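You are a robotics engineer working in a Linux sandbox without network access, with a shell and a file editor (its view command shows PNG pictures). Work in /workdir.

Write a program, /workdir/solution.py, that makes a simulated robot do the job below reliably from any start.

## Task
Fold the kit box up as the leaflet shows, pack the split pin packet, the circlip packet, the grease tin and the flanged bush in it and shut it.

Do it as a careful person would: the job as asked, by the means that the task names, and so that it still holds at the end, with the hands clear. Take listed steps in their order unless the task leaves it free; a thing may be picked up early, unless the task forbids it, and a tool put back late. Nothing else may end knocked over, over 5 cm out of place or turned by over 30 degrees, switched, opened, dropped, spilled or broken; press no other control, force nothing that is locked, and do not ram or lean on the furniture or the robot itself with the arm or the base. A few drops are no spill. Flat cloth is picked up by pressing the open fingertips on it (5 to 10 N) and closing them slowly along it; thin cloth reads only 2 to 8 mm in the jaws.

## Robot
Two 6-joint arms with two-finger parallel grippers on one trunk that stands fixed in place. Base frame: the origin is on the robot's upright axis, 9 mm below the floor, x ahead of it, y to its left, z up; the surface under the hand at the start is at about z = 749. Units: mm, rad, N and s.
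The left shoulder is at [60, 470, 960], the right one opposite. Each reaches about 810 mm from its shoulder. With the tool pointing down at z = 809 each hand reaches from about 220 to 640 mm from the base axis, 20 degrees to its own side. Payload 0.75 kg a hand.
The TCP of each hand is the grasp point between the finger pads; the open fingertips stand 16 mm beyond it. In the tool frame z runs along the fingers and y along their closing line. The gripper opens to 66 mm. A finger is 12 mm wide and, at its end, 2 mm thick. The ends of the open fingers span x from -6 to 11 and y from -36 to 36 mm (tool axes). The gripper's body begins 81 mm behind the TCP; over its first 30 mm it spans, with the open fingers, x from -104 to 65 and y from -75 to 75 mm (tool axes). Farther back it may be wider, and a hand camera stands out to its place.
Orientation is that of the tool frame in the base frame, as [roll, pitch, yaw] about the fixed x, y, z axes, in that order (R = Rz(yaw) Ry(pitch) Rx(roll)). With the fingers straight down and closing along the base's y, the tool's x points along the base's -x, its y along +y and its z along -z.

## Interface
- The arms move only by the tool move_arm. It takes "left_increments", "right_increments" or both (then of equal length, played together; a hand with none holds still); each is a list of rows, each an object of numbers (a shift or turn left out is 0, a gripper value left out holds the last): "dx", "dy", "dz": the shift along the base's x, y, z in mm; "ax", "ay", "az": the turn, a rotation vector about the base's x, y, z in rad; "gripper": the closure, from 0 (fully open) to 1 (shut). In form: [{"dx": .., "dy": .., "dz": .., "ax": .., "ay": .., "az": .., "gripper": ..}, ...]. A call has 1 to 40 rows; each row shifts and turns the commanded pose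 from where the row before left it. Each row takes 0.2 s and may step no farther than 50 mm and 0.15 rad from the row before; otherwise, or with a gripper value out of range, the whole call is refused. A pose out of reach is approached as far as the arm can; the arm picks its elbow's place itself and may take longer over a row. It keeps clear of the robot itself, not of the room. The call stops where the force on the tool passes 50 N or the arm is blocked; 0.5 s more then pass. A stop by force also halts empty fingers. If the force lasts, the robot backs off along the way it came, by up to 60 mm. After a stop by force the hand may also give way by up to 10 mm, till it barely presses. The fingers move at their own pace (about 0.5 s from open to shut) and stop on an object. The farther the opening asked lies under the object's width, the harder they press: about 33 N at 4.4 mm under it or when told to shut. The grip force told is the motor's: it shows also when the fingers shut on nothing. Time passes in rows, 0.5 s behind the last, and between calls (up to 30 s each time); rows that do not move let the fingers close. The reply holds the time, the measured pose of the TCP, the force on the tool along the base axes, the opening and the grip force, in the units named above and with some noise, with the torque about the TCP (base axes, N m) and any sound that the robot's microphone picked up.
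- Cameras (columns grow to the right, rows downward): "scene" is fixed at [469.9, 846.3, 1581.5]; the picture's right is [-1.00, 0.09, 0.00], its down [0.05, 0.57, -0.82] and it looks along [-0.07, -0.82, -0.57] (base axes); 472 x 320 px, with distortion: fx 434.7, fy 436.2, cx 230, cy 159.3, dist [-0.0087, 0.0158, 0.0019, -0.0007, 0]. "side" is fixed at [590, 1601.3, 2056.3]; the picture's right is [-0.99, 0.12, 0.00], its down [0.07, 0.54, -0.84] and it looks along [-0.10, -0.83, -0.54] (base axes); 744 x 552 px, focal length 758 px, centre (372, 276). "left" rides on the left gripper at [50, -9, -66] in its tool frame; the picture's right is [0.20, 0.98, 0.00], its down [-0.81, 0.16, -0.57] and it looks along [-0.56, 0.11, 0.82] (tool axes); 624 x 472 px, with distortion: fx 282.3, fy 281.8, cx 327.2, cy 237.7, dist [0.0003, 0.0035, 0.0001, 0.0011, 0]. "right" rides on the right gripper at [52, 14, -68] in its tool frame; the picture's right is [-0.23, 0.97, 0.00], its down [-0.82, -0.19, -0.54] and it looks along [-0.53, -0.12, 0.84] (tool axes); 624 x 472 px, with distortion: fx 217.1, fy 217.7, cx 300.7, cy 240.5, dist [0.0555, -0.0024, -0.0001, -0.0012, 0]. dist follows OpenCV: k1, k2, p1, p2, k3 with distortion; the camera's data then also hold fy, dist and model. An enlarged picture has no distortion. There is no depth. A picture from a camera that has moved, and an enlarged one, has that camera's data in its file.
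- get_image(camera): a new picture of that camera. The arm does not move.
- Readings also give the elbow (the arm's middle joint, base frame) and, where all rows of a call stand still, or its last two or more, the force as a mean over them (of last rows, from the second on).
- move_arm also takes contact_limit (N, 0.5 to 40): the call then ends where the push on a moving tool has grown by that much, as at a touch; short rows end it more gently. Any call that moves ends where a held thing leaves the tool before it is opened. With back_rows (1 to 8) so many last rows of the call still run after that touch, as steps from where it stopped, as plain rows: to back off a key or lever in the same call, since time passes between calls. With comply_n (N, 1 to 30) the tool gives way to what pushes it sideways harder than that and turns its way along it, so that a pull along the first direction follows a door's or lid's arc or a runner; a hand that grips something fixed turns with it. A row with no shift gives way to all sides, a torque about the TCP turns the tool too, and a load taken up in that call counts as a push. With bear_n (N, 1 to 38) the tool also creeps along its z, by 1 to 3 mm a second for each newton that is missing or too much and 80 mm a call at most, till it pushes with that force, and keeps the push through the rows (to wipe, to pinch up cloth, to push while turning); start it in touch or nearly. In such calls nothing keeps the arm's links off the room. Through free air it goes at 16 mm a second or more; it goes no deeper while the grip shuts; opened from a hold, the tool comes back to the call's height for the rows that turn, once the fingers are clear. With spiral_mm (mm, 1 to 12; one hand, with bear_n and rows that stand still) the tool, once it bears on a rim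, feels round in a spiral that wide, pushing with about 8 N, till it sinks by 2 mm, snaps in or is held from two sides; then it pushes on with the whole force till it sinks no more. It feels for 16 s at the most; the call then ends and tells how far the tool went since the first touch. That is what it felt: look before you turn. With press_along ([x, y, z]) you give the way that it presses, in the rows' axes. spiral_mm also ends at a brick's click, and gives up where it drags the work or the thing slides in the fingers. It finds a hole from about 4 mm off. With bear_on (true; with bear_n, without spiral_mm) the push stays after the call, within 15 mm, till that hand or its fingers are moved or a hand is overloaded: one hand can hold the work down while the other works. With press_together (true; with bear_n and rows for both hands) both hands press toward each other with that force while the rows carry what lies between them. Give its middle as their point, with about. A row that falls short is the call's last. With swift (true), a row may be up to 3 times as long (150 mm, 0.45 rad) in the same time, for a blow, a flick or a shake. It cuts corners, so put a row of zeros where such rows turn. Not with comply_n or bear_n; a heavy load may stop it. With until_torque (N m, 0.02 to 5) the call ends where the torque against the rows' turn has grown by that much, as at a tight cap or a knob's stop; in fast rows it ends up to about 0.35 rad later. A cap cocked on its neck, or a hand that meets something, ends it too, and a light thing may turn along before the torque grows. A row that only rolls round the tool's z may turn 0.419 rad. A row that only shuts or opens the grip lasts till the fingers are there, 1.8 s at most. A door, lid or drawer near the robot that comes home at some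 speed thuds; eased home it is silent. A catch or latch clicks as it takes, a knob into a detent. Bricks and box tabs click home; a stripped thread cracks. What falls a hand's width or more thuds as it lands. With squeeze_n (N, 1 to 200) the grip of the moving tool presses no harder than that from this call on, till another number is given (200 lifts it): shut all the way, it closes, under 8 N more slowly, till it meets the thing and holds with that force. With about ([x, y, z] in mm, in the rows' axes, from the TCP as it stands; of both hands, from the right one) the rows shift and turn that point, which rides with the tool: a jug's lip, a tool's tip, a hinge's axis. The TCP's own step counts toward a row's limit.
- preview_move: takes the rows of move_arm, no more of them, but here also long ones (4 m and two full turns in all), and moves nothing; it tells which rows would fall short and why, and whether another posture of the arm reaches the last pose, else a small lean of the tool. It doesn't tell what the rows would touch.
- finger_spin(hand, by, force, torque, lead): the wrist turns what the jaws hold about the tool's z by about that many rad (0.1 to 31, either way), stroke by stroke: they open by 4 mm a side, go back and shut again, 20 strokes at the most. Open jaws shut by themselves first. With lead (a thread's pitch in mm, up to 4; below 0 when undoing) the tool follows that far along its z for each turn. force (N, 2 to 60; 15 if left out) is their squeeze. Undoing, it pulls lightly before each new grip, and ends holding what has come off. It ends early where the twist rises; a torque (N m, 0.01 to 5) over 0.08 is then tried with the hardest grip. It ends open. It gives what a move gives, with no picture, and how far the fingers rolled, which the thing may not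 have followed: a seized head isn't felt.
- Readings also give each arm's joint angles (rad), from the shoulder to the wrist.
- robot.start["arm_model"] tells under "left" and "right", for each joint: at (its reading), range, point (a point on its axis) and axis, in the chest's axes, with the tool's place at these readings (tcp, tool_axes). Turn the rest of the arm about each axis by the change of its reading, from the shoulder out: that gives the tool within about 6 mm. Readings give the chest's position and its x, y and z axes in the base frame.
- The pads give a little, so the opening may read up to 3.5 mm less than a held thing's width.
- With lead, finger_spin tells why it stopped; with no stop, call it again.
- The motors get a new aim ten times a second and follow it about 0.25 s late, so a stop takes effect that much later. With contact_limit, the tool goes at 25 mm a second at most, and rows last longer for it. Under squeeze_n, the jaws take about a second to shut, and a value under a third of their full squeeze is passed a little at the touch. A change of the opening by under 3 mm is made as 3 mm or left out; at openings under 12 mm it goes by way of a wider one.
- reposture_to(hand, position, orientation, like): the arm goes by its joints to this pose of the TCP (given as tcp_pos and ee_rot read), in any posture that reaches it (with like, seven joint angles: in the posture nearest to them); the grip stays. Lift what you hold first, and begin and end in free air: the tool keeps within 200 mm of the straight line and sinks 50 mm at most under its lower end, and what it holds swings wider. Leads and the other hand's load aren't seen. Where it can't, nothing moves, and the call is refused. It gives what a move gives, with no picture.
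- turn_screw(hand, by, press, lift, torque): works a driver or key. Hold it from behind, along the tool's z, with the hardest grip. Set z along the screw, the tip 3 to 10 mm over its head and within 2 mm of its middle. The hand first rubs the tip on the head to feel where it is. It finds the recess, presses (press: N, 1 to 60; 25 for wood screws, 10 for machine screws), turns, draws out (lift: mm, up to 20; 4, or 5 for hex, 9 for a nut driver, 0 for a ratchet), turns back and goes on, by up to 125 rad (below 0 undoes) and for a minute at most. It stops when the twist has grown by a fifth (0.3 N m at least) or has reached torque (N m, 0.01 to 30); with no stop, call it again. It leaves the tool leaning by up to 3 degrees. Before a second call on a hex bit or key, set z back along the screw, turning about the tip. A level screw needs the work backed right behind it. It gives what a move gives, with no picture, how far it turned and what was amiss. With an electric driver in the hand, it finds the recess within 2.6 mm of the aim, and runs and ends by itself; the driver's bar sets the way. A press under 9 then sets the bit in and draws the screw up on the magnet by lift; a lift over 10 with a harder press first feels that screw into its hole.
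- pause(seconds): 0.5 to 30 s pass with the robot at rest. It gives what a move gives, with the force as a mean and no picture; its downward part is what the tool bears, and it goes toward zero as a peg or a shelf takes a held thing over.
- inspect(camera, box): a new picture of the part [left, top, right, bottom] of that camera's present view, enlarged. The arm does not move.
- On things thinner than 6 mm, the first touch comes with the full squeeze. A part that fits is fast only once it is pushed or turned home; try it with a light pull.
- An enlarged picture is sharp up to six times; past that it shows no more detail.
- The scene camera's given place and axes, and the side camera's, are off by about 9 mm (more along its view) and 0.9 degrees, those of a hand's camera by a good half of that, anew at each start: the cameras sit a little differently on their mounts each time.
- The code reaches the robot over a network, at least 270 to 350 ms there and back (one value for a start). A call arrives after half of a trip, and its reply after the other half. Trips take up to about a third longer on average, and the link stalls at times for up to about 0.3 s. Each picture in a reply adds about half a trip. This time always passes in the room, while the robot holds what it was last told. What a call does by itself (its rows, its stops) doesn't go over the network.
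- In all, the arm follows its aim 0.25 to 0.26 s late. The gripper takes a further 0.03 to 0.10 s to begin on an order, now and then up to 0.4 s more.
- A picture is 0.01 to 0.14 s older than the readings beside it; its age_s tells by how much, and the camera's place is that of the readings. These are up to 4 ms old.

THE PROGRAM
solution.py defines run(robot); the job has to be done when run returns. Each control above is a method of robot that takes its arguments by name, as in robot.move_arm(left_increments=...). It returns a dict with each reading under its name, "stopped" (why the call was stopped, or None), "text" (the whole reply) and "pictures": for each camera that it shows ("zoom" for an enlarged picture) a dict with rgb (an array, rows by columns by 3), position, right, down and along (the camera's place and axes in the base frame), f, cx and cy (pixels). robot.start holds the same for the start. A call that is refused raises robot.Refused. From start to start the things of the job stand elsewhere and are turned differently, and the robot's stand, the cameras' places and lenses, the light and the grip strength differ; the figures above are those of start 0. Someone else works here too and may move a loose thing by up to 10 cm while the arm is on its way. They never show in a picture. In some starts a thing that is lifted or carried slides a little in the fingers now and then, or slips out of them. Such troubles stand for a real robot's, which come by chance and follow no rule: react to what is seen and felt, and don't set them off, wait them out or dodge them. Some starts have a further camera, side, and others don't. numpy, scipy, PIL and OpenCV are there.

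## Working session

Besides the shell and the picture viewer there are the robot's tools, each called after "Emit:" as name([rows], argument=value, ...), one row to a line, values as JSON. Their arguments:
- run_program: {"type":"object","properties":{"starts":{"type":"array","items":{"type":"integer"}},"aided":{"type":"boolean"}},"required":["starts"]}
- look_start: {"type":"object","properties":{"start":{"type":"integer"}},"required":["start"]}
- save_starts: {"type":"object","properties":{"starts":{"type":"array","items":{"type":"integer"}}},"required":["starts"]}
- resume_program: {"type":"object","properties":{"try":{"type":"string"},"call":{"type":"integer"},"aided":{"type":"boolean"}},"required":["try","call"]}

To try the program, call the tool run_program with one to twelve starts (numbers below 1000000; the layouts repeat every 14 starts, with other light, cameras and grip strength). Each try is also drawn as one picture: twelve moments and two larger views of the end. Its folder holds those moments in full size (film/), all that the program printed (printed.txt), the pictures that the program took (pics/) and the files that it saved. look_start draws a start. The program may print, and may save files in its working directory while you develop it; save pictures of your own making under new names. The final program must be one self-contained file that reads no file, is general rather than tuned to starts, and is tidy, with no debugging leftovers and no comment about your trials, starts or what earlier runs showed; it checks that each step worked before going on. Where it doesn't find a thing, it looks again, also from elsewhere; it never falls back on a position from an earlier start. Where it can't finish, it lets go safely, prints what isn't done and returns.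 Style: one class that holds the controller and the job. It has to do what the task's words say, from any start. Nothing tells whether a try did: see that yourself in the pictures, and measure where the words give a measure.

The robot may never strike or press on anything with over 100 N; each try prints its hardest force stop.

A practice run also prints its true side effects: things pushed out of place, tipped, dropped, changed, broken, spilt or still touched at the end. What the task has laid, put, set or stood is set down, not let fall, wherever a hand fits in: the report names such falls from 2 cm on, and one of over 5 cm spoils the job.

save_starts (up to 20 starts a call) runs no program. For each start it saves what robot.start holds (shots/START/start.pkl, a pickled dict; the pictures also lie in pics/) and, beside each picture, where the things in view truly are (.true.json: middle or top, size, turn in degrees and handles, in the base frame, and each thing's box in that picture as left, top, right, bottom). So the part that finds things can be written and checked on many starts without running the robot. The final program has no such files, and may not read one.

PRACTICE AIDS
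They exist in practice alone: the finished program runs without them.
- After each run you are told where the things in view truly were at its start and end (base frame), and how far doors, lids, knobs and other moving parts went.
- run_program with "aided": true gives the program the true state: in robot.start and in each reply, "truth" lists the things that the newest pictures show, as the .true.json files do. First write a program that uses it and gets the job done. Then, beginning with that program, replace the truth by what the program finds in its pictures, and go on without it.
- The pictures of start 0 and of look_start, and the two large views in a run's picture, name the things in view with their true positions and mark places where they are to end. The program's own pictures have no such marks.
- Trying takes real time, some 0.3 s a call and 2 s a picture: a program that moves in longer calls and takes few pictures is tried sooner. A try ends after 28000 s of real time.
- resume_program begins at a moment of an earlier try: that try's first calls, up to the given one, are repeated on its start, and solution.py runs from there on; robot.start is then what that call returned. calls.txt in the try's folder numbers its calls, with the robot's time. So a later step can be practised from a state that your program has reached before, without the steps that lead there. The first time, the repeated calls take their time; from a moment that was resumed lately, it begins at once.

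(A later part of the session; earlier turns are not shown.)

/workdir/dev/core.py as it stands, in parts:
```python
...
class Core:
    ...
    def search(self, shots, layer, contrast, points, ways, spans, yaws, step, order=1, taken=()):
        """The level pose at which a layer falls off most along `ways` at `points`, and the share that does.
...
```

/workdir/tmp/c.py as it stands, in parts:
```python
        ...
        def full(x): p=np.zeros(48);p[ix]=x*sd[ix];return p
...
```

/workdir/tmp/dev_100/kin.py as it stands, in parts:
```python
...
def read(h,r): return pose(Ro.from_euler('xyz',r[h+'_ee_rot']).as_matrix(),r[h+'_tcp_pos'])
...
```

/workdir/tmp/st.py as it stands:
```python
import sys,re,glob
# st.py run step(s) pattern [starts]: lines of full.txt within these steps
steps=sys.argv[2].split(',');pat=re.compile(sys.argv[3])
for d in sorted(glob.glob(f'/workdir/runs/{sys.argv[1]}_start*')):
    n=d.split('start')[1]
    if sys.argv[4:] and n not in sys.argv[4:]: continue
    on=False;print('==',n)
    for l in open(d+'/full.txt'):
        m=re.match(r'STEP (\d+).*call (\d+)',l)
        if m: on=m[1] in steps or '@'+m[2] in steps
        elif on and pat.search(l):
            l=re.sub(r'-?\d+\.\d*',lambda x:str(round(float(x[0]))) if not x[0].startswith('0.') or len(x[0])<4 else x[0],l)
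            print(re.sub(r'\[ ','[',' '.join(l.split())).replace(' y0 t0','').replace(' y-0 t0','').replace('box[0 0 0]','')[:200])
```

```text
truly, at the end (base frame, mm): kit box middle [301.0, -149.0, 750.0], turned -144.0 degrees; split pin packet middle [274.0, -198.0, 760.0], turned -59.0 degrees; kit box inside top [301.0, -151.0, 752.0], turned -144.0 degrees; circlip packet middle [344.0, -121.0, 760.0], turned -60.0 degrees; grease tin middle [286.0, -132.0, 760.0], turned -14.0 degrees; flanged bush middle [319.0, -177.0, 761.0], turned -42.0 degrees; kit box right back ear middle [280.0, -248.0, 775.0], turned to 89.4 degrees (shut 90.0, open 0.0); kit box back wall middle [343.0, -208.0, 775.0], turned to 87.4 degrees (shut 90.0, open 0.0); kit box lid middle [305.0, -155.0, 799.0], turned to 92.3 degrees (shut 90.0, open 0.0); kit box right lid wing middle [226.0, -207.0, 781.0], turned to 98.8 degrees (shut 90.0, open 0.0); kit box leaflet middle [432.0, -639.0, 881.0], turned -148.0 degrees; kit box right side middle [218.0, -209.0, 775.0], turned to 89.4 degrees (shut 90.0, open 0.0); kit box left back ear middle [400.0, -162.0, 774.0], turned to 89.5 degrees (shut 90.0, open 0.0); kit box left lid wing middle [379.0, -98.0, 781.0], turned to 99.9 degrees (shut 90.0, open 0.0); kit box wall top middle [261.0, -94.0, 799.0], turned to 90.7 degrees (shut 90.0, open 0.0); kit box lid flap middle [265.0, -100.0, 779.0], turned to 87.3 degrees (shut 90.0, open 0.0)
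truly, parts that move: kit box left front ear turns from 90 (shut) to 0 (open) degrees: -0 at the start, -16.4 to 136.8 on the way, 89.6 at the end; kit box left side turns from 90 (shut) to 0 (open) degrees: 0 at the start, 0 to 143.7 on the way, 91.5 at the end; kit box front wall turns from 90 (shut) to 0 (open) degrees: -0 at the start, -0.5 to 91.7 on the way, 89.4 at the end; kit box wall top turns from 90 (shut) to 0 (open) degrees: -0 at the start, -0.1 to 97.1 on the way, 90.7 at the end; kit box left back ear turns from 90 (shut) to 0 (open) degrees: 0 at the start, -16.7 to 138.2 on the way, 89.5 at the end; kit box inner wall turns from 90 (shut) to 0 (open) degrees: -0 at the start, -0.1 to 109.7 on the way, 88.5 at the end; kit box back wall turns from 90 (shut) to 0 (open) degrees: -0 at the start, -0.7 to 90.5 on the way, 87.4 at the end; kit box lid turns from 90 (shut) to 0 (open) degrees: 0 at the start, -1.1 to 92.3 on the way, 92.3 at the end
pack part 2 of 4: the part is not in the fingers
DONE {'Rbe': 89, 'back': 87, 'lid': 92, 'Rw': 99, 'Rs': 89, 'Lbe': 90, 'Lw': 100, 'top': 91, 'Rfe': 90, 'flap': 87}

start 239: the program ran to its end; ended at 1810 s after 828 calls; force stops 0; side effects: kit box left side is still touched; picture: runs/101_start239/film.png
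truly, at the start (base frame, mm): kit box middle [300.0, -205.0, 748.0], turned -140.0 degrees; split pin packet middle [506.0, 13.0, 759.0], turned 25.0 degrees; kit box inside top [301.0, -207.0, 749.0], turned -140.0 degrees; circlip packet middle [454.0, -49.0, 759.0], turned 122.0 degrees; grease tin middle [459.0, 66.0, 759.0], turned -58.0 degrees; flanged bush middle [370.0, 21.0, 758.0], turned 106.0 degrees; kit box left front ear middle [334.0, -50.0, 748.0], turned to -0.0 degrees (shut 90.0, open 0.0); kit box back wall middle [362.0, -279.0, 748.0], turned to -0.0 degrees (shut 90.0, open 0.0); service kit tray middle [453.0, 21.0, 753.0], turned -146.0 degrees; kit box left back ear middle [458.0, -198.0, 748.0], turned to 0.0 degrees (shut 90.0, open 0.0); kit box left side middle [397.0, -124.0, 748.0], turned to 0.0 degrees (shut 90.0, open 0.0); kit box lid middle [420.0, -349.0, 748.0], turned to 0.0 degrees (shut 90.0, open 0.0); kit box left lid wing middle [511.0, -277.0, 748.0], turned to 0.0 degrees (shut 90.0, open 0.0); kit box right back ear middle [265.0, -359.0, 748.0], turned to 0.0 degrees (shut 90.0, open 0.0); kit box inner wall middle [203.0, -89.0, 748.0], turned to -0.0 degrees (shut 90.0, open 0.0); kit box wall top middle [220.0, -110.0, 748.0], turned to -0.0 degrees (shut 90.0, open 0.0)
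truly, at the end (base frame, mm): kit box middle [300.0, -197.0, 748.0], turned -115.0 degrees; split pin packet middle [507.0, 18.0, 759.0], turned 26.0 degrees; kit box inside top [301.0, -197.0, 749.0], turned -115.0 degrees; circlip packet middle [457.0, -45.0, 759.0], turned 124.0 degrees; grease tin middle [460.0, 71.0, 759.0], turned -57.0 degrees; flanged bush middle [371.0, 24.0, 758.0], turned 108.0 degrees; kit box left side middle [343.0, -105.0, 772.0], turned to 90.8 degrees (shut 90.0, open 0.0); kit box left back ear middle [398.0, -161.0, 772.0], turned to 79.4 degrees (shut 90.0, open 0.0); kit box lid flap middle [547.0, -314.0, 748.0], turned to 0.5 degrees (shut 90.0, open 0.0); kit box left front ear middle [269.0, -102.0, 772.0], turned to 89.6 degrees (shut 90.0, open 0.0); kit box lid middle [469.0, -277.0, 748.0], turned to -0.0 degrees (shut 90.0, open 0.0); kit box left lid wing middle [512.0, -193.0, 766.0], turned to 100.4 degrees (shut 90.0, open 0.0); kit box wall top middle [238.0, -167.0, 797.0], turned to 89.4 degrees (shut 90.0, open 0.0); kit box inner wall middle [241.0, -169.0, 773.0], turned to 89.8 degrees (shut 90.0, open 0.0); kit box front wall middle [235.0, -166.0, 772.0], turned to 89.4 degrees (shut 90.0, open 0.0); kit box back wall middle [387.0, -238.0, 748.0], turned to 0.0 degrees (shut 90.0, open 0.0)
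truly, parts that move: kit box left front ear turns from 90 (shut) to 0 (open) degrees: -0 at the start, -14 to 137.9 on the way, 89.6 at the end; kit box back wall turns from 90 (shut) to 0 (open) degrees: -0 at the start, -0.8 to 0.7 on the way, 0 at the end; kit box left back ear turns from 90 (shut) to 0 (open) degrees: 0 at the start, -14.3 to 137.8 on the way, 79.4 at the end; kit box left side turns from 90 (shut) to 0 (open) degrees: 0 at the start, 0 to 142.7 on the way, 90.8 at the end; kit box lid turns from 90 (shut) to 0 (open) degrees: 0 at the start, -0.6 to 0.4 on the way, -0 at the end; kit box left lid wing turns from 90 (shut) to 0 (open) degrees: 0 at the start, 0 to 172 on the way, 100.4 at the end; kit box right back ear turns from 90 (shut) to 0 (open) degrees: 0 at the start, -13 to 137.3 on the way, 79 at the end; kit box inner wall turns from 90 (shut) to 0 (open) degrees: -0 at the start, -0.2 to 106.8 on the way, 89.8 at the end
ERROR SystemError('enough') [('run', 9), ('go', 129), ('work', 1270), ('begin', 127)]

start 241: the program ran to its end; ended at 1564 s after 679 calls; force stops 0; side effects: none; picture: runs/101_start241/film.png
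truly, at the start (base frame, mm): kit box middle [308.0, -150.0, 736.0], turned -95.0 degrees; split pin packet middle [407.0, 178.0, 747.0], turned 70.0 degrees; kit box inside top [309.0, -150.0, 737.0], turned -95.0 degrees; circlip packet middle [417.0, 73.0, 747.0], turned -16.0 degrees; grease tin middle [333.0, 55.0, 747.0], turned -41.0 degrees; flanged bush middle [296.0, 137.0, 747.0], turned 53.0 degrees; service kit tray middle [354.0, 123.0, 741.0], turned -80.0 degrees; kit box left side middle [318.0, -24.0, 736.0], turned to 0.0 degrees (shut 90.0, open 0.0); kit box back wall middle [404.0, -158.0, 736.0], turned to -0.0 degrees (shut 90.0, open 0.0); kit box left back ear middle [413.0, -32.0, 736.0], turned to 0.0 degrees (shut 90.0, open 0.0); kit box front wall middle [212.0, -142.0, 736.0], turned to -0.0 degrees (shut 90.0, open 0.0); kit box left front ear middle [221.0, -16.0, 736.0], turned to -0.0 degrees (shut 90.0, open 0.0); kit box wall top middle [184.0, -139.0, 736.0], turned to -0.0 degrees (shut 90.0, open 0.0); kit box lid middle [494.0, -165.0, 736.0], turned to -0.0 degrees (shut 90.0, open 0.0); kit box right side middle [297.0, -275.0, 736.0], turned to 0.0 degrees (shut 90.0, open 0.0); kit box inner wall middle [157.0, -137.0, 736.0], turned to -0.0 degrees (shut 90.0, open 0.0)
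truly, at the end (base frame, mm): kit box middle [314.0, -118.0, 736.0], turned -145.0 degrees; split pin packet middle [273.0, -152.0, 746.0], turned 127.0 degrees; kit box inside top [315.0, -120.0, 737.0], turned -145.0 degrees; circlip packet middle [361.0, -92.0, 746.0], turned -49.0 degrees; grease tin middle [331.0, -147.0, 746.0], turned -151.0 degrees; flanged bush middle [303.0, -102.0, 746.0], turned -11.0 degrees; kit box right back ear middle [292.0, -217.0, 761.0], turned to 89.4 degrees (shut 90.0, open 0.0); kit box back wall middle [355.0, -178.0, 760.0], turned to 87.5 degrees (shut 90.0, open 0.0); kit box right lid wing middle [238.0, -176.0, 766.0], turned to 95.4 degrees (shut 90.0, open 0.0); kit box lid middle [318.0, -124.0, 784.0], turned to 93.0 degrees (shut 90.0, open 0.0); kit box right side middle [230.0, -176.0, 760.0], turned to 89.3 degrees (shut 90.0, open 0.0); kit box left back ear middle [414.0, -132.0, 761.0], turned to 89.4 degrees (shut 90.0, open 0.0); kit box wall top middle [275.0, -62.0, 785.0], turned to 86.6 degrees (shut 90.0, open 0.0); kit box left lid wing middle [394.0, -68.0, 766.0], turned to 98.3 degrees (shut 90.0, open 0.0); kit box right front ear middle [215.0, -103.0, 761.0], turned to 89.6 degrees (shut 90.0, open 0.0); kit box lid flap middle [279.0, -69.0, 764.0], turned to 86.7 degrees (shut 90.0, open 0.0)
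truly, parts that move: kit box left side turns from 90 (shut) to 0 (open) degrees: 0 at the start, 0 to 143.3 on the way, 89.3 at the end; kit box back wall turns from 90 (shut) to 0 (open) degrees: -0 at the start, -0.8 to 90.5 on the way, 87.5 at the end; kit box left back ear turns from 90 (shut) to 0 (open) degrees: 0 at the start, -16.1 to 138 on the way, 89.4 at the end; kit box front wall turns from 90 (shut) to 0 (open) degrees: -0 at the start, -0.6 to 90.6 on the way, 89.4 at the end; kit box left front ear turns from 90 (shut) to 0 (open) degrees: -0 at the start, -15.6 to 135.3 on the way, 89.6 at the end; kit box wall top turns from 90 (shut) to 0 (open) degrees: -0 at the start, -0.1 to 97.1 on the way, 86.6 at the end; kit box lid turns from 90 (shut) to 0 (open) degrees: -0 at the start, -1.5 to 93 on the way, 93 at the end; kit box right side turns from 90 (shut) to 0 (open) degrees: 0 at the start, 0 to 148.4 on the way, 89.3 at the end
DONE {'Rbe': 89, 'back': 88, 'Rw': 95, 'lid': 93, 'Rs': 89, 'Lbe': 89, 'top': 87, 'Lw': 98, 'Rfe': 90, 'flap': 87}

start 245: the program ran to its end; ended at 2040 s after 894 calls; force stops 0; side effects: circlip packet was let fall 5 cm into its place; picture: runs/101_start245/film.png
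truly, at the start (base frame, mm): kit box middle [355.0, -266.0, 735.0], turned -106.0 degrees; split pin packet middle [442.0, 47.0, 747.0], turned -49.0 degrees; kit box inside top [356.0, -266.0, 736.0], turned -106.0 degrees; circlip packet middle [422.0, -54.0, 746.0], turned -52.0 degrees; grease tin middle [349.0, 63.0, 746.0], turned 75.0 degrees; flanged bush middle [318.0, -21.0, 747.0], turned -143.0 degrees; kit box right side middle [320.0, -387.0, 735.0], turned to 0.0 degrees (shut 90.0, open 0.0); kit box right back ear middle [413.0, -413.0, 735.0], turned to 0.0 degrees (shut 90.0, open 0.0); kit box back wall middle [447.0, -292.0, 735.0], turned to -0.0 degrees (shut 90.0, open 0.0); kit box right front ear middle [227.0, -360.0, 735.0], turned to -0.0 degrees (shut 90.0, open 0.0); service kit tray middle [393.0, 4.0, 740.0], turned -103.0 degrees; kit box front wall middle [262.0, -239.0, 735.0], turned to -0.0 degrees (shut 90.0, open 0.0); kit box left front ear middle [295.0, -118.0, 735.0], turned to -0.0 degrees (shut 90.0, open 0.0); kit box wall top middle [235.0, -232.0, 735.0], turned to -0.0 degrees (shut 90.0, open 0.0); kit box right lid wing middle [506.0, -429.0, 735.0], turned to 0.0 degrees (shut 90.0, open 0.0); kit box lid middle [535.0, -317.0, 735.0], turned to 0.0 degrees (shut 90.0, open 0.0)
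truly, at the end (base frame, mm): kit box middle [309.0, -232.0, 735.0], turned -134.0 degrees; split pin packet middle [280.0, -283.0, 746.0], turned 136.0 degrees; kit box inside top [310.0, -234.0, 736.0], turned -134.0 degrees; circlip packet middle [366.0, -217.0, 745.0], turned 134.0 degrees; grease tin middle [290.0, -219.0, 745.0], turned 163.0 degrees; flanged bush middle [331.0, -257.0, 746.0], turned 142.0 degrees; kit box right back ear middle [306.0, -333.0, 760.0], turned to 89.4 degrees (shut 90.0, open 0.0); kit box lid middle [314.0, -237.0, 784.0], turned to 92.6 degrees (shut 90.0, open 0.0); kit box back wall middle [361.0, -283.0, 760.0], turned to 87.5 degrees (shut 90.0, open 0.0); kit box right lid wing middle [246.0, -303.0, 766.0], turned to 98.2 degrees (shut 90.0, open 0.0); kit box right side middle [238.0, -305.0, 760.0], turned to 89.2 degrees (shut 90.0, open 0.0); kit box left back ear middle [410.0, -227.0, 760.0], turned to 89.4 degrees (shut 90.0, open 0.0); kit box wall top middle [260.0, -184.0, 784.0], turned to 90.6 degrees (shut 90.0, open 0.0); kit box right front ear middle [209.0, -236.0, 760.0], turned to 89.6 degrees (shut 90.0, open 0.0); kit box lid flap middle [266.0, -190.0, 764.0], turned to 87.0 degrees (shut 90.0, open 0.0); kit box left lid wing middle [378.0, -168.0, 766.0], turned to 99.9 degrees (shut 90.0, open 0.0)
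truly, parts that move: kit box right side turns from 90 (shut) to 0 (open) degrees: 0 at the start, 0 to 140.3 on the way, 89.2 at the end; kit box right back ear turns from 90 (shut) to 0 (open) degrees: 0 at the start, -11.9 to 138.3 on the way, 89.4 at the end; kit box back wall turns from 90 (shut) to 0 (open) degrees: -0 at the start, -0.7 to 90.5 on the way, 87.5 at the end; kit box right front ear turns from 90 (shut) to 0 (open) degrees: -0 at the start, -11.9 to 138.3 on the way, 89.6 at the end; kit box front wall turns from 90 (shut) to 0 (open) degrees: -0 at the start, -0.6 to 95.4 on the way, 89.4 at the end; kit box left front ear turns from 90 (shut) to 0 (open) degrees: -0 at the start, -6.2 to 137 on the way, 89.6 at the end; kit box wall top turns from 90 (shut) to 0 (open) degrees: -0 at the start, -0.1 to 97.2 on the way, 90.6 at the end; kit box right lid wing turns from 90 (shut) to 0 (open) degrees: 0 at the start, 0 to 172 on the way, 98.2 at the end
pack part 3 of 4: the box is not where it should be
DONE {'Rbe': 89, 'lid': 93, 'back': 88, 'Rw': 98, 'Rs': 89, 'Lbe': 89, 'top': 91, 'Rfe': 90, 'flap': 87, 'Lw': 100}

start 247: the program ran to its end; ended at 1677 s after 758 calls; force stops 0; side effects: none; picture: runs/101_start247/film.png
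truly, at the start (base frame, mm): kit box middle [357.0, -153.0, 744.0], turned -129.0 degrees; split pin packet middle [605.0, 50.0, 756.0], turned 35.0 degrees; kit box inside top [358.0, -154.0, 746.0], turned -129.0 degrees; circlip packet middle [527.0, -5.0, 756.0], turned -157.0 degrees; grease tin middle [524.0, 129.0, 755.0], turned -94.0 degrees; flanged bush middle [470.0, 72.0, 756.0], turned -56.0 degrees; kit box back wall middle [432.0, -213.0, 744.0], turned to -0.0 degrees (shut 90.0, open 0.0); kit box left front ear middle [360.0, 7.0, 744.0], turned to -0.0 degrees (shut 90.0, open 0.0); kit box right back ear middle [352.0, -311.0, 744.0], turned to 0.0 degrees (shut 90.0, open 0.0); kit box lid middle [502.0, -271.0, 744.0], turned to 0.0 degrees (shut 90.0, open 0.0); kit box right side middle [277.0, -251.0, 744.0], turned to 0.0 degrees (shut 90.0, open 0.0); kit box right lid wing middle [432.0, -362.0, 744.0], turned to 0.0 degrees (shut 90.0, open 0.0); kit box left back ear middle [510.0, -115.0, 744.0], turned to 0.0 degrees (shut 90.0, open 0.0); kit box left side middle [436.0, -55.0, 744.0], turned to 0.0 degrees (shut 90.0, open 0.0); kit box left lid wing middle [577.0, -183.0, 744.0], turned to 0.0 degrees (shut 90.0, open 0.0); kit box front wall middle [282.0, -92.0, 744.0], turned to -0.0 degrees (shut 90.0, open 0.0)
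truly, at the end (base frame, mm): kit box middle [300.0, -152.0, 744.0], turned -150.0 degrees; split pin packet middle [256.0, -187.0, 755.0], turned 128.0 degrees; kit box inside top [301.0, -153.0, 746.0], turned -150.0 degrees; circlip packet middle [351.0, -136.0, 755.0], turned -66.0 degrees; grease tin middle [286.0, -131.0, 755.0], turned -105.0 degrees; flanged bush middle [314.0, -180.0, 755.0], turned -120.0 degrees; kit box right back ear middle [270.0, -248.0, 769.0], turned to 89.4 degrees (shut 90.0, open 0.0); kit box back wall middle [336.0, -215.0, 769.0], turned to 87.4 degrees (shut 90.0, open 0.0); kit box lid middle [304.0, -158.0, 794.0], turned to 92.4 degrees (shut 90.0, open 0.0); kit box left back ear middle [399.0, -174.0, 769.0], turned to 89.4 degrees (shut 90.0, open 0.0); kit box right lid wing middle [220.0, -203.0, 775.0], turned to 95.8 degrees (shut 90.0, open 0.0); kit box leaflet middle [513.0, -614.0, 875.0], turned -146.0 degrees; kit box right side middle [212.0, -203.0, 769.0], turned to 89.2 degrees (shut 90.0, open 0.0); kit box left lid wing middle [383.0, -108.0, 775.0], turned to 99.8 degrees (shut 90.0, open 0.0); kit box wall top middle [266.0, -92.0, 794.0], turned to 87.4 degrees (shut 90.0, open 0.0); kit box left side middle [388.0, -101.0, 769.0], turned to 89.2 degrees (shut 90.0, open 0.0)
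truly, parts that move: kit box back wall turns from 90 (shut) to 0 (open) degrees: -0 at the start, -0.7 to 90.5 on the way, 87.4 at the end; kit box left front ear turns from 90 (shut) to 0 (open) degrees: -0 at the start, -14.4 to 134.2 on the way, 89.6 at the end; kit box right back ear turns from 90 (shut) to 0 (open) degrees: 0 at the start, -22.5 to 138.1 on the way, 89.4 at the end; kit box lid turns from 90 (shut) to 0 (open) degrees: 0 at the start, -1.1 to 92.4 on the way, 92.4 at the end; kit box right side turns from 90 (shut) to 0 (open) degrees: 0 at the start, 0 to 145.8 on the way, 89.2 at the end; kit box right lid wing turns from 90 (shut) to 0 (open) degrees: 0 at the start, 0 to 172 on the way, 95.8 at the end; kit box left back ear turns from 90 (shut) to 0 (open) degrees: 0 at the start, -14.6 to 137.4 on the way, 89.4 at the end; kit box left side turns from 90 (shut) to 0 (open) degrees: 0 at the start, 0 to 143 on the way, 89.2 at the end
DONE {'Rbe': 89, 'back': 87, 'lid': 92, 'Lbe': 89, 'Rw': 96, 'Rs': 89, 'Lw': 100, 'top': 87, 'Ls': 89}

start 249: the program ran to its end; ended at 1767 s after 770 calls; force stops 0; side effects: none; picture: runs/101_start249/film.png
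truly, at the start (base frame, mm): kit box middle [343.0, -208.0, 732.0], turned -101.0 degrees; split pin packet middle [404.0, 72.0, 742.0], turned 59.0 degrees; kit box inside top [345.0, -208.0, 733.0], turned -101.0 degrees; circlip packet middle [377.0, -19.0, 744.0], turned -24.0 degrees; grease tin middle [310.0, 96.0, 743.0], turned 131.0 degrees; flanged bush middle [276.0, 2.0, 743.0], turned 149.0 degrees; kit box back wall middle [438.0, -226.0, 732.0], turned to -0.0 degrees (shut 90.0, open 0.0); kit box right back ear middle [414.0, -350.0, 732.0], turned to 0.0 degrees (shut 90.0, open 0.0); kit box right side middle [320.0, -332.0, 732.0], turned to 0.0 degrees (shut 90.0, open 0.0); kit box lid middle [527.0, -243.0, 732.0], turned to 0.0 degrees (shut 90.0, open 0.0); kit box right lid wing middle [508.0, -357.0, 732.0], turned to 0.0 degrees (shut 90.0, open 0.0); kit box front wall middle [248.0, -190.0, 732.0], turned to -0.0 degrees (shut 90.0, open 0.0); kit box right front ear middle [224.0, -314.0, 732.0], turned to -0.0 degrees (shut 90.0, open 0.0); kit box left back ear middle [460.0, -102.0, 732.0], turned to 0.0 degrees (shut 90.0, open 0.0); service kit tray middle [333.0, 54.0, 737.0], turned -103.0 degrees; kit box wall top middle [221.0, -185.0, 732.0], turned to -0.0 degrees (shut 90.0, open 0.0)
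truly, at the end (base frame, mm): kit box middle [307.0, -187.0, 732.0], turned -147.0 degrees; split pin packet middle [357.0, -165.0, 741.0], turned 117.0 degrees; kit box inside top [308.0, -189.0, 733.0], turned -147.0 degrees; circlip packet middle [265.0, -222.0, 743.0], turned 123.0 degrees; grease tin middle [298.0, -172.0, 743.0], turned 176.0 degrees; flanged bush middle [323.0, -214.0, 743.0], turned -61.0 degrees; kit box right back ear middle [282.0, -285.0, 756.0], turned to 89.4 degrees (shut 90.0, open 0.0); kit box back wall middle [346.0, -248.0, 756.0], turned to 87.5 degrees (shut 90.0, open 0.0); kit box lid middle [311.0, -193.0, 780.0], turned to 93.1 degrees (shut 90.0, open 0.0); kit box right lid wing middle [230.0, -242.0, 762.0], turned to 99.3 degrees (shut 90.0, open 0.0); kit box left back ear middle [406.0, -204.0, 756.0], turned to 89.4 degrees (shut 90.0, open 0.0); kit box right side middle [221.0, -242.0, 756.0], turned to 89.3 degrees (shut 90.0, open 0.0); kit box left lid wing middle [388.0, -140.0, 762.0], turned to 100.3 degrees (shut 90.0, open 0.0); kit box wall top middle [270.0, -130.0, 781.0], turned to 87.9 degrees (shut 90.0, open 0.0); kit box left side middle [392.0, -132.0, 756.0], turned to 89.3 degrees (shut 90.0, open 0.0); kit box lid flap middle [274.0, -136.0, 759.0], turned to 86.6 degrees (shut 90.0, open 0.0)
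truly, parts that move: kit box back wall turns from 90 (shut) to 0 (open) degrees: -0 at the start, -0.8 to 90.5 on the way, 87.5 at the end; kit box right back ear turns from 90 (shut) to 0 (open) degrees: 0 at the start, -21.2 to 137.7 on the way, 89.4 at the end; kit box right side turns from 90 (shut) to 0 (open) degrees: 0 at the start, 0 to 145.6 on the way, 89.3 at the end; kit box lid turns from 90 (shut) to 0 (open) degrees: 0 at the start, -0.5 to 93.1 on the way, 93.1 at the end; kit box right lid wing turns from 90 (shut) to 0 (open) degrees: 0 at the start, 0 to 172 on the way, 99.3 at the end; kit box front wall turns from 90 (shut) to 0 (open) degrees: -0 at the start, -0.1 to 91.6 on the way, 89.4 at the end; kit box right front ear turns from 90 (shut) to 0 (open) degrees: -0 at the start, -20.9 to 137.1 on the way, 89.6 at the end; kit box left back ear turns from 90 (shut) to 0 (open) degrees: 0 at the start, -19 to 137.5 on the way, 89.4 at the end
crease the front wall: the edge did not come up
DONE {'Rbe': 89, 'back': 88, 'lid': 93, 'Rw': 99, 'Lbe': 89, 'Rs': 89, 'Lw': 100, 'top': 88, 'Ls': 89, 'flap': 87}

start 251: the program ran to its end; ended at 1681 s after 761 calls; force stops 0; side effects: none; picture: runs/101_start251/film.png
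truly, at the start (base frame, mm): kit box middle [362.0, -285.0, 732.0], turned -101.0 degrees; split pin packet middle [444.0, 26.0, 744.0], turned -66.0 degrees; kit box inside top [364.0, -285.0, 733.0], turned -101.0 degrees; circlip packet middle [462.0, -73.0, 743.0], turned 149.0 degrees; grease tin middle [371.0, 33.0, 743.0], turned -152.0 degrees; flanged bush middle [349.0, -57.0, 743.0], turned -143.0 degrees; kit box front wall middle [268.0, -265.0, 732.0], turned to -0.0 degrees (shut 90.0, open 0.0); service kit tray middle [405.0, -4.0, 737.0], turned -95.0 degrees; kit box back wall middle [457.0, -304.0, 732.0], turned to -0.0 degrees (shut 90.0, open 0.0); kit box wall top middle [241.0, -260.0, 732.0], turned to -0.0 degrees (shut 90.0, open 0.0); kit box right side middle [337.0, -408.0, 732.0], turned to 0.0 degrees (shut 90.0, open 0.0); kit box left side middle [387.0, -161.0, 732.0], turned to 0.0 degrees (shut 90.0, open 0.0); kit box inner wall middle [214.0, -254.0, 732.0], turned to -0.0 degrees (shut 90.0, open 0.0); kit box right front ear middle [242.0, -389.0, 732.0], turned to -0.0 degrees (shut 90.0, open 0.0); kit box right back ear middle [431.0, -427.0, 732.0], turned to 0.0 degrees (shut 90.0, open 0.0); kit box left front ear middle [292.0, -142.0, 732.0], turned to -0.0 degrees (shut 90.0, open 0.0)
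truly, at the end (base frame, mm): kit box middle [300.0, -239.0, 732.0], turned -143.0 degrees; split pin packet middle [342.0, -212.0, 743.0], turned -51.0 degrees; kit box inside top [302.0, -240.0, 733.0], turned -143.0 degrees; circlip packet middle [259.0, -279.0, 742.0], turned -57.0 degrees; grease tin middle [287.0, -228.0, 742.0], turned -63.0 degrees; flanged bush middle [318.0, -268.0, 742.0], turned 36.0 degrees; kit box lid flap middle [386.0, -351.0, 910.0], turned to 44.1 degrees (shut 90.0, open 0.0); kit box right lid wing middle [294.0, -384.0, 838.0], turned to 99.3 degrees (shut 90.0, open 0.0); kit box lid middle [378.0, -340.0, 829.0], turned to 25.9 degrees (shut 90.0, open 0.0); kit box left lid wing middle [443.0, -270.0, 838.0], turned to 100.2 degrees (shut 90.0, open 0.0); kit box right back ear middle [284.0, -339.0, 756.0], turned to 85.8 degrees (shut 90.0, open 0.0); kit box wall top middle [259.0, -184.0, 781.0], turned to 89.1 degrees (shut 90.0, open 0.0); kit box back wall middle [355.0, -309.0, 749.0], turned to 45.1 degrees (shut 90.0, open 0.0); kit box right side middle [220.0, -300.0, 756.0], turned to 89.2 degrees (shut 90.0, open 0.0); kit box left back ear middle [402.0, -249.0, 756.0], turned to 85.8 degrees (shut 90.0, open 0.0); kit box inner wall middle [261.0, -187.0, 757.0], turned to 90.1 degrees (shut 90.0, open 0.0)
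truly, parts that move: kit box front wall turns from 90 (shut) to 0 (open) degrees: -0 at the start, -0.1 to 91.6 on the way, 89.4 at the end; kit box back wall turns from 90 (shut) to 0 (open) degrees: -0 at the start, -0.5 to 47.6 on the way, 45.1 at the end; kit box wall top turns from 90 (shut) to 0 (open) degrees: -0 at the start, -0.1 to 98.2 on the way, 89.1 at the end; kit box right side turns from 90 (shut) to 0 (open) degrees: 0 at the start, 0 to 143.4 on the way, 89.2 at the end; kit box left side turns from 90 (shut) to 0 (open) degrees: 0 at the start, 0 to 142.8 on the way, 89.2 at the end; kit box inner wall turns from 90 (shut) to 0 (open) degrees: -0 at the start, -0.1 to 110 on the way, 90.1 at the end; kit box right front ear turns from 90 (shut) to 0 (open) degrees: -0 at the start, -15.8 to 137.6 on the way, 89.6 at the end; kit box right back ear turns from 90 (shut) to 0 (open) degrees: 0 at the start, -16.2 to 138.2 on the way, 85.8 at the end
shut the lid: the right hand has no room
shut the lid: the right hand has no room
shut the lid: the right hand has no room
ERROR SystemError('enough') [('run', 9), ('go', 129), ('work', 1270), ('begin', 127)]
```

```bash
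cd /workdir; cp -r dev tmp/dev_101
python tmp/st.py 101 10,10 . 239 | cut -c1-170 | head -50; python tmp/st.py 101 15,15 . 251 | cut -c1-200 | head -40
```

```text
== 239
choose l ((-100, -20, 51), 45, -20, -90) limits 14
choose r (-1, 0, 0) 18
[677] down: box[-1 0 0] y-1 t0 | r [1 264 0] e[1 -1 -2] F[1 -1 14] w66 g1
[679] caught: box[0 -1 0] y-1 t0 | r [1 265 0] e[1 0 -1] F[-2 1 21] w57 g4
[680] raised: box[0 -1 0] y-1 t0 flap=5 | r [2 266 2] e[2 0 -2] F[-5 8 18] w56 g9
[681] prised: box[0 -1 0] y-1 t0 flap=0 | r [2 254 6] e[2 -8 -4 ] F[-4 5 18] w40 g0
[682] prised: box[0 -1 0] y-1 t0 | r [3 250 13] e[3 -7 -6] F[-4 7 24] w38 g0
[691] look 0.62: 
choose r (-1, -25, 0) 18
[694] down:  | r [-22 264 1] e[2 -2 -1] F[1 -1 13] w65 g0
[696] caught:  | r [-23 265 1] e[2 0 -1] F[0 1 24] w58 g5
[697] raised:  flap=5 | r [-22 265 2] e[2 0 -2] F[-4 7 18] w57 g5
[698] prised:  flap=1 | r [-22 256 7] e[3 -7 -4] F[-3 7 20] w42 g0
[699] prised:  | r [-22 252 14] e[4 -5 -6] F[-3 8 25] w40 g0
[708] look 0.59: box[0 -1 0]
move to [302 -188] -130 [-5, (2, 18)]
choose r (('side', -1), 0, -1, 0) thing 18
[719] carried: box[10 4 0] y15 t0 | r [-89 -23 29] e[-1 3 0] F[-5 -2 -2] w2 g21
[724] look 0.71: box[-1 0 0]
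choose l ((-100, -20, 51), 40, -10, 90) wrist 17
choose r (-1, 0, 0) 18
[734] down: box[-1 0 0] | r [2 264 1] e[2 -1 -1] F[1 0 13] w65 g0
[736] caught: box[-1 0 0] | r [2 266 0] e[2 0 -1] F[-1 1 24] w58 g5
[737] raised: box[-1 0 0] flap=6 | r [2 266 2] e[2 0 -2] F[-6 11 18] w57 g8
[738] prised: box[-1 0 0] flap=0 | r [3 255 6] e[3 -8 -4] F[-3 7 21] w40 g0
[739] prised: box[-1 0 0] | r [3 251 13] e[3 -6 -6] F[-2 8 24] w38 g0
[748] look 0.62: box[-1 0 0]
choose r (-1, 0, 0) 18
[752] down: box[-1 0 0] | r [3 264 1] e[3 -1 -1] F[2 -1 13] w65 g0
[754] caught: box[-1 0 0] | r [2 265 1] e[2 0 -1] F[-2 3 24] w58 g5
[755] raised: box[-1 0 0] flap=5 | r [3 267 2] e[3 1 -2] F[-5 10 18] w54 g11
[756] prised: box[-1 0 0] flap=0 | r [3 257 6] e[3 -6 -4] F[0 7 22] w39 g0
[757] prised: box[-1 0 0] | r [4 251 13 ] e[4 -6 -6] F[-5 8 24] w38 g0
[766] look 0.66: box[-1 0 0]
move to [302 -200] -115 [-1, (2, 15)]
choose r (('side', -1), 0, -1, 0) 18
[776] carried: box[10 5 0] y16 t0 | r [-88 -21 29] e[1 0 -1] F[-5 0 -2] w2 g18
[781] look 0.66: 
choose l ((-100, 0, 51), 45, -20, 90) limits 16
choose r (-1, 0, 0) 18
[794] down:  | r [2 264 0] e[2 -2 -1] F[-1 1 11] w66 g0
[796] caught:  | r [3 266 0] e[3 0 -1] F[-1 2 23] w57 g5
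[797] raised:  Ls=90 flap=6 | r [2 266 3] e[2 0 -1] F[-6 13 17] w57 g9
[798] prised:  flap=0 | r [3 254 6] e[3 -9 -4] F[-2 6 20] w39 g0
[799] prised:  | r [4 250 13] e[4 -7 -6 ] F[-2 7 23] w38 g0
[808] look 0.63: 
choose r (-1, -25, 0) 18
[814] down:  | r [-23 264 1] e[2 -1 -1 ] F[-1 0 13] w66 g1
[816] caught:  | r [-23 266 1] e[2 0 -1] F[-1 2 26] w58 g5
== 251
move to [302 -236] -145 [-99, (2, -99), (2, 8)]
choose r (('side', -1), -40, 1, 0) thing 18
[626] carried: box[1 9 0] y-18 t0 | r [-110 2 30] e[0 0 0] F[4 0 1] w2 g16
[631] look 0.51: 
choose l ((-55, -63, 53), 50, 20, 90) thing 4
choose r (75, 30, 10, 0) 18
[638] lid:  lid=51 | r [74 -10 119 ] e[-1 0 1] F[0 2 3] w0 g21 | l [-56 -55 49] e[-1 -2 -3] F[-1 -2 15] w0 g0
shut the lid: the left hand cannot reach
[649] look 0.22 BAD lid 28/40: box[1 0 0] lid=40
choose r (0, 0) 18
[659] review:  back=45 flap=44 lid=26
choose l ((-55, -63, 53), 60, -10, 90) thing 6
{'thing': 202, 'limits': 7, 'platform': 7}
shut the lid: the right hand has no room
[668] look 0.56: 
choose r (0, 0) 18
[679] review: 
choose l ((-55, -63, 53), 60, -10, 90) wrist 6
{'thing': 202, 'limits': 7, 'platform': 7}
shut the lid: the right hand has no room
[688] look 0.57: 
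choose r (0, 0) 18
[698] review: 
choose l ((-65, -63, 53), 60, 10, 90) wrist 6
{'thing': 202, 'limits': 7, 'platform': 7}
shut the lid: the right hand has no room
[707] look 0.56: 
choose r (0, 0) 18
[719] review: 
choose l ((-55, -63, 53), 60, -10, 90) wrist 6
{'thing': 202, 'limits': 7, 'platform': 7}
shut the lid: the right hand has no room
[728] look 0.54: 
choose r (0, 0) 18
[741] review: 
choose l ((-55, -63, 53), 60, -10, 90) wrist 6
{'thing': 202, 'limits': 7, 'platform': 7}
shut the lid: the right hand has no room
[750] look 0.58: 
```

```bash
cd /workdir; cat > tmp/fp.py <<'E'
import glob,re,sys
for f in sorted(sum([glob.glob(f'runs/{r}_start*/full.txt') for r in sys.argv[1:]],[])):
    t=open(f).read()
    if 'STEP 10' not in t: continue
    L=[l for l in t.split('STEP 10')[1].splitlines() if re.search(r'\] (raised|prised)',l)][:3]
    o=[]
    for l in L:
        m=re.search(r'e\[(.*?)\] F\[(.*?)\] w(\d+) g(\d+)',l);fl=re.search(r'flap=(\d+)',l)
        o.append('f%s e%s F%s w%s g%s'%(fl and fl[1],','.join(str(round(float(x))) for x in m[1].split()[1:]),','.join(m[2].split()),m[3],m[4]))
    print(f.split('/')[1][-3:],*o,sep=' | ')
E
python tmp/fp.py 094 100 101; python tmp/st.py 101 0,9 'raised|prised' 239 | cut -c1-130
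```

```text
212 | f6 e-2,0 F1,6,26 w62 g11 | f24 e-1,0 F2,7,26 w60 g10 | f55 e-2,0 F6,8,35 w55 g8
213 | f6 e0,-1 F-4,6,18 w60 g9 | f23 e-1,-2 F-1,7,16 w58 g10 | f53 e-2,-2 F6,6,31 w53 g8
215 | f5 e0,0 F-1,6,24 w60 g10 | f23 e1,0 F-2,8,24 w59 g10 | f54 e1,0 F4,9,32 w54 g8
217 | f6 e0,-1 F-5,11,21 w59 g9 | f24 e1,-1 F-4,12,21 w58 g10 | f55 e0,-1 F-3,13,25 w53 g6
218 | f6 e1,0 F-1,8,26 w60 g12 | f24 e2,0 F-2,9,24 w58 g10 | f53 e2,0 F5,10,36 w53 g6
219 | f7 e-1,-1 F-3,7,21 w61 g9 | f25 e0,-1 F-2,9,22 w60 g10 | f56 e0,-1 F0,9,32 w54 g5
220 | f6 e0,-1 F-6,11,20 w60 g12 | f24 e1,-1 F-4,11,21 w58 g9 | f54 e1,-1 F-2,12,27 w53 g6
221 | f6 e0,-1 F0,6,23 w58 g9 | f23 e1,0 F1,8,24 w56 g8 | f51 e1,0 F-4,11,28 w52 g5
222 | f6 e0,-1 F-2,7,22 w58 g9 | f23 e1,-2 F-1,8,22 w57 g9 | f52 e1,-2 F0,9,28 w52 g8
223 | f7 e-1,-1 F-2,10,24 w60 g11 | f25 e-1,-1 F-2,9,26 w59 g10 | f57 e-1,0 F0,5,25 w53 g6
224 | f6 e0,-2 F-4,9,20 w59 g9 | f24 e0,-2 F-3,9,22 w58 g7 | f54 e0,-2 F-1,9,28 w53 g6
225 | f6 e-1,-1 F-5,10,18 w60 g9 | f24 e0,-2 F-5,11,19 w59 g9 | f55 e-1,-1 F-2,8,30 w53 g6
227 | f6 e-2,-1 F-2,6,21 w60 g10 | f23 e0,-1 F-5,9,22 w58 g8 | f53 e-2,-1 F2,8,30 w54 g7
228 | f5 e-1,-1 F3,6,28 w60 g11 | f24 e0,-1 F1,6,28 w58 g10 | f54 e0,-1 F7,8,34 w53 g8
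229 | f5 e1,-1 F-3,8,22 w58 g8 | f23 e1,-1 F-1,10,24 w57 g9 | f52 e1,-1 F3,9,32 w52 g5
230 | f6 e0,-2 F-2,8,22 w58 g10 | f22 e1,-2 F-4,11,19 w56 g10 | f6 e-4,-5 F1,8,26 w40 g0
231 | f6 e-1,-1 F-3,10,21 w60 g9 | f24 e-1,-1 F-1,10,24 w59 g7 | f56 e-2,-1 F3,4,31 w53 g5
233 | f6 e-2,-1 F1,5,24 w61 g10 | f25 e-1,-1 F0,7,24 w60 g9 | f56 e-2,-1 F6,8,32 w54 g7
234 | f6 e1,0 F-2,7,24 w58 g8 | f24 e2,0 F-3,8,25 w57 g8 | f54 e2,0 F-1,10,31 w52 g7
235 | f6 e0,-2 F-4,10,17 w58 g8 | f23 e0,-2 F-1,8,21 w56 g8 | f52 e-1,-2 F-1,10,29 w52 g7
236 | f6 e-2,-2 F-2,8,20 w60 g9 | f24 e-1,-1 F-2,8,19 w59 g8 | f55 e-1,-2 F1,9,29 w53 g6
224 | f6 e0,-2 F-5,9,20 w59 g9 | f24 e0,-2 F-2,8,22 w58 g8 | f53 e0,-2 F-1,10,27 w53 g6
229 | f5 e-3,-1 F-5,7,20 w58 g8 | f22 e-3,-1 F-1,8,20 w57 g9 | f51 e-3,-1 F3,8,31 w52 g10
231 | f6 e-1,-1 F-3,11,21 w60 g11 | f24 e-1,-1 F-1,9,25 w58 g10 | f55 e-1,-1 F1,6,31 w53 g6
233 | f6 e-3,-1 F-2,6,23 w63 g10 | f24 e-2,-1 F0,8,19 w61 g9 | f56 e-2,0 F2,7,31 w55 g7
237 | f7 e-1,-1 F-3,10,23 w60 g10 | f24 e-1,-1 F-2,9,25 w58 g10 | f56 e-1,0 F1,5,32 w53 g6
238 | f6 e-1,-2 F-2,8,21 w60 g8 | f23 e0,-2 F-1,7,23 w58 g9 | f54 e-1,-2 F-2,9,28 w53 g7
239 | f5 e0,-2 F-5,8,18 w56 g9 | f0 e-8,-4 F-4,5,18 w40 g0 | fNone e-7,-6 F-4,7,24 w38 g0
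241 | f7 e1,-1 F-2,6,23 w59 g8 | f24 e1,-1 F-2,9,25 w58 g8 | f54 e1,0 F4,10,32 w53 g6
245 | f6 e2,-1 F-3,9,21 w58 g8 | f24 e2,-1 F-2,10,22 w57 g9 | f53 e2,-1 F-1,9,26 w52 g8
247 | f6 e0,-1 F-3,7,22 w58 g9 | f23 e1,-1 F-2,9,24 w56 g10 | f51 e1,-2 F5,8,33 w52 g5
249 | f6 e0,-2 F-3,9,22 w59 g9 | f23 e0,-1 F-2,8,26 w58 g8 | f53 e-1,-1 F-3,10,29 w53 g7
251 | f6 e0,-2 F-5,11,18 w59 g8 | f23 e0,-2 F-2,9,18 w57 g8 | f10 e-5,-6 F-2,6,26 w40 g0
== 239
[83] raised:  Rw=6 | r [110 199 3] e[1 -2 -1] F[10 -2 25] w55 g8
[84] prised:  Rw=4 | r [102 199 7] e[-5 -2 -4] F[3 1 16] w40 g0
[85] prised:  | r [97 199 14] e[-3 -2 -6] F[9 0 22] w38 g0
[110] raised:  Rw=10 | r [110 199 3 ] e[1 -2 -1 ] F[11 -2 25] w55 g10
[111] prised:  Rw=26 | r [109 199 8] e[2 -2 -2] F[13 -2 27] w54 g10
[112] prised:  Rw=55 | r [102 199 17] e[2 -2 -2] F[16 -2 31] w49 g6
[162] raised:  Rs=4 | r [123 0 3] e[1 0 -2] F[7 0 24] w54 g8
[163] prised:  Rs=0 | r [119 -1 8] e[-1 -1 -3] F[6 1 18] w50 g0
[164] prised:  | r [114 -1 16] e[0 -1 -4 ] F[9 0 25] w48 g0
[180] raised:  Rs=4 | r [121 -4 3] e[0 -4 -1] F[7 -5 27] w58 g4
[181] prised:  Rs=18 | r [121 -3 9] e[1 -3 -2] F[11 -4 26] w54 g8
[182] prised: box[-1 0 0] Rs=5 | r [114 -3 17] e[-1 -3 -4] F[11 -3 28] w49 g0
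[215] raised: box[-1 1 0] y1 t0 Rs=10 | r [121 0 2] e[0 0 -2] F[6 0 27] w56 g6
[216] prised: box[-1 1 0] y1 t0 Rs=24 | r [120 0 8] e[0 0 -2 ] F[8 -2 23] w55 g8
[217] prised: box[-1 1 0] y1 t0 Rs=47 | r [115 0 17] e[0 0 -3] F[11 -1 30] w52 g6
[558] raised: box[-1 -1 0] Lw=5 | r [-109 201 3] e[0 0 -2] F[-16 2 19] w56 g8
[559] prised: box[3 0 0] Lw=3 | r [-98 200 7] e[9 -1 -4] F[-3 -2 27] w41 g0
[560] prised: box[3 0 0] | r [-93 199 14] e[7 -2 -6] F[-4 -1 23] w40 g0
[574] raised: box[-1 0 0] Lw=7 | r [-108 200 3] e[1 -1 -2] F[-14 2 21] w58 g5
[575] prised: box[0 -1 0] Lw=3 | r [-97 200 7 ] e[10 -2 -4] F[-2 -3 27] w41 g0
[576] prised: box[0 -1 0] | r [-92 199 14 ] e[8 -2 -6] F[-5 -1 23] w39 g0
[611] raised: box[0 -1 0] Lw=7 | r [-106 202 4] e[2 1 -2] F[-10 -1 24] w57 g9
[612] prised: box[0 -1 0] Lw=23 | r [-105 201 10] e[2 0 -2] F[-14 1 24] w56 g6
[613] prised: box[1 -1 0] Lw=7 | r [-93 200 15] e[8 -1 -5] F[-4 0 28] w40 g0
[629] raised: box[0 -1 0] Lw=10 | r [-108 203 4 ] e[1 2 -2] F[-12 -1 21] w56 g11
[630] prised: box[1 -1 0] Lw=28 | r [-106 204 10] e[0 3 -2] F[-18 0 19] w52 g11
[631] prised: box[3 0 0] Lw=57 | r [-98 204 18] e[2 2 -2] F[-15 1 20] w48 g6
```

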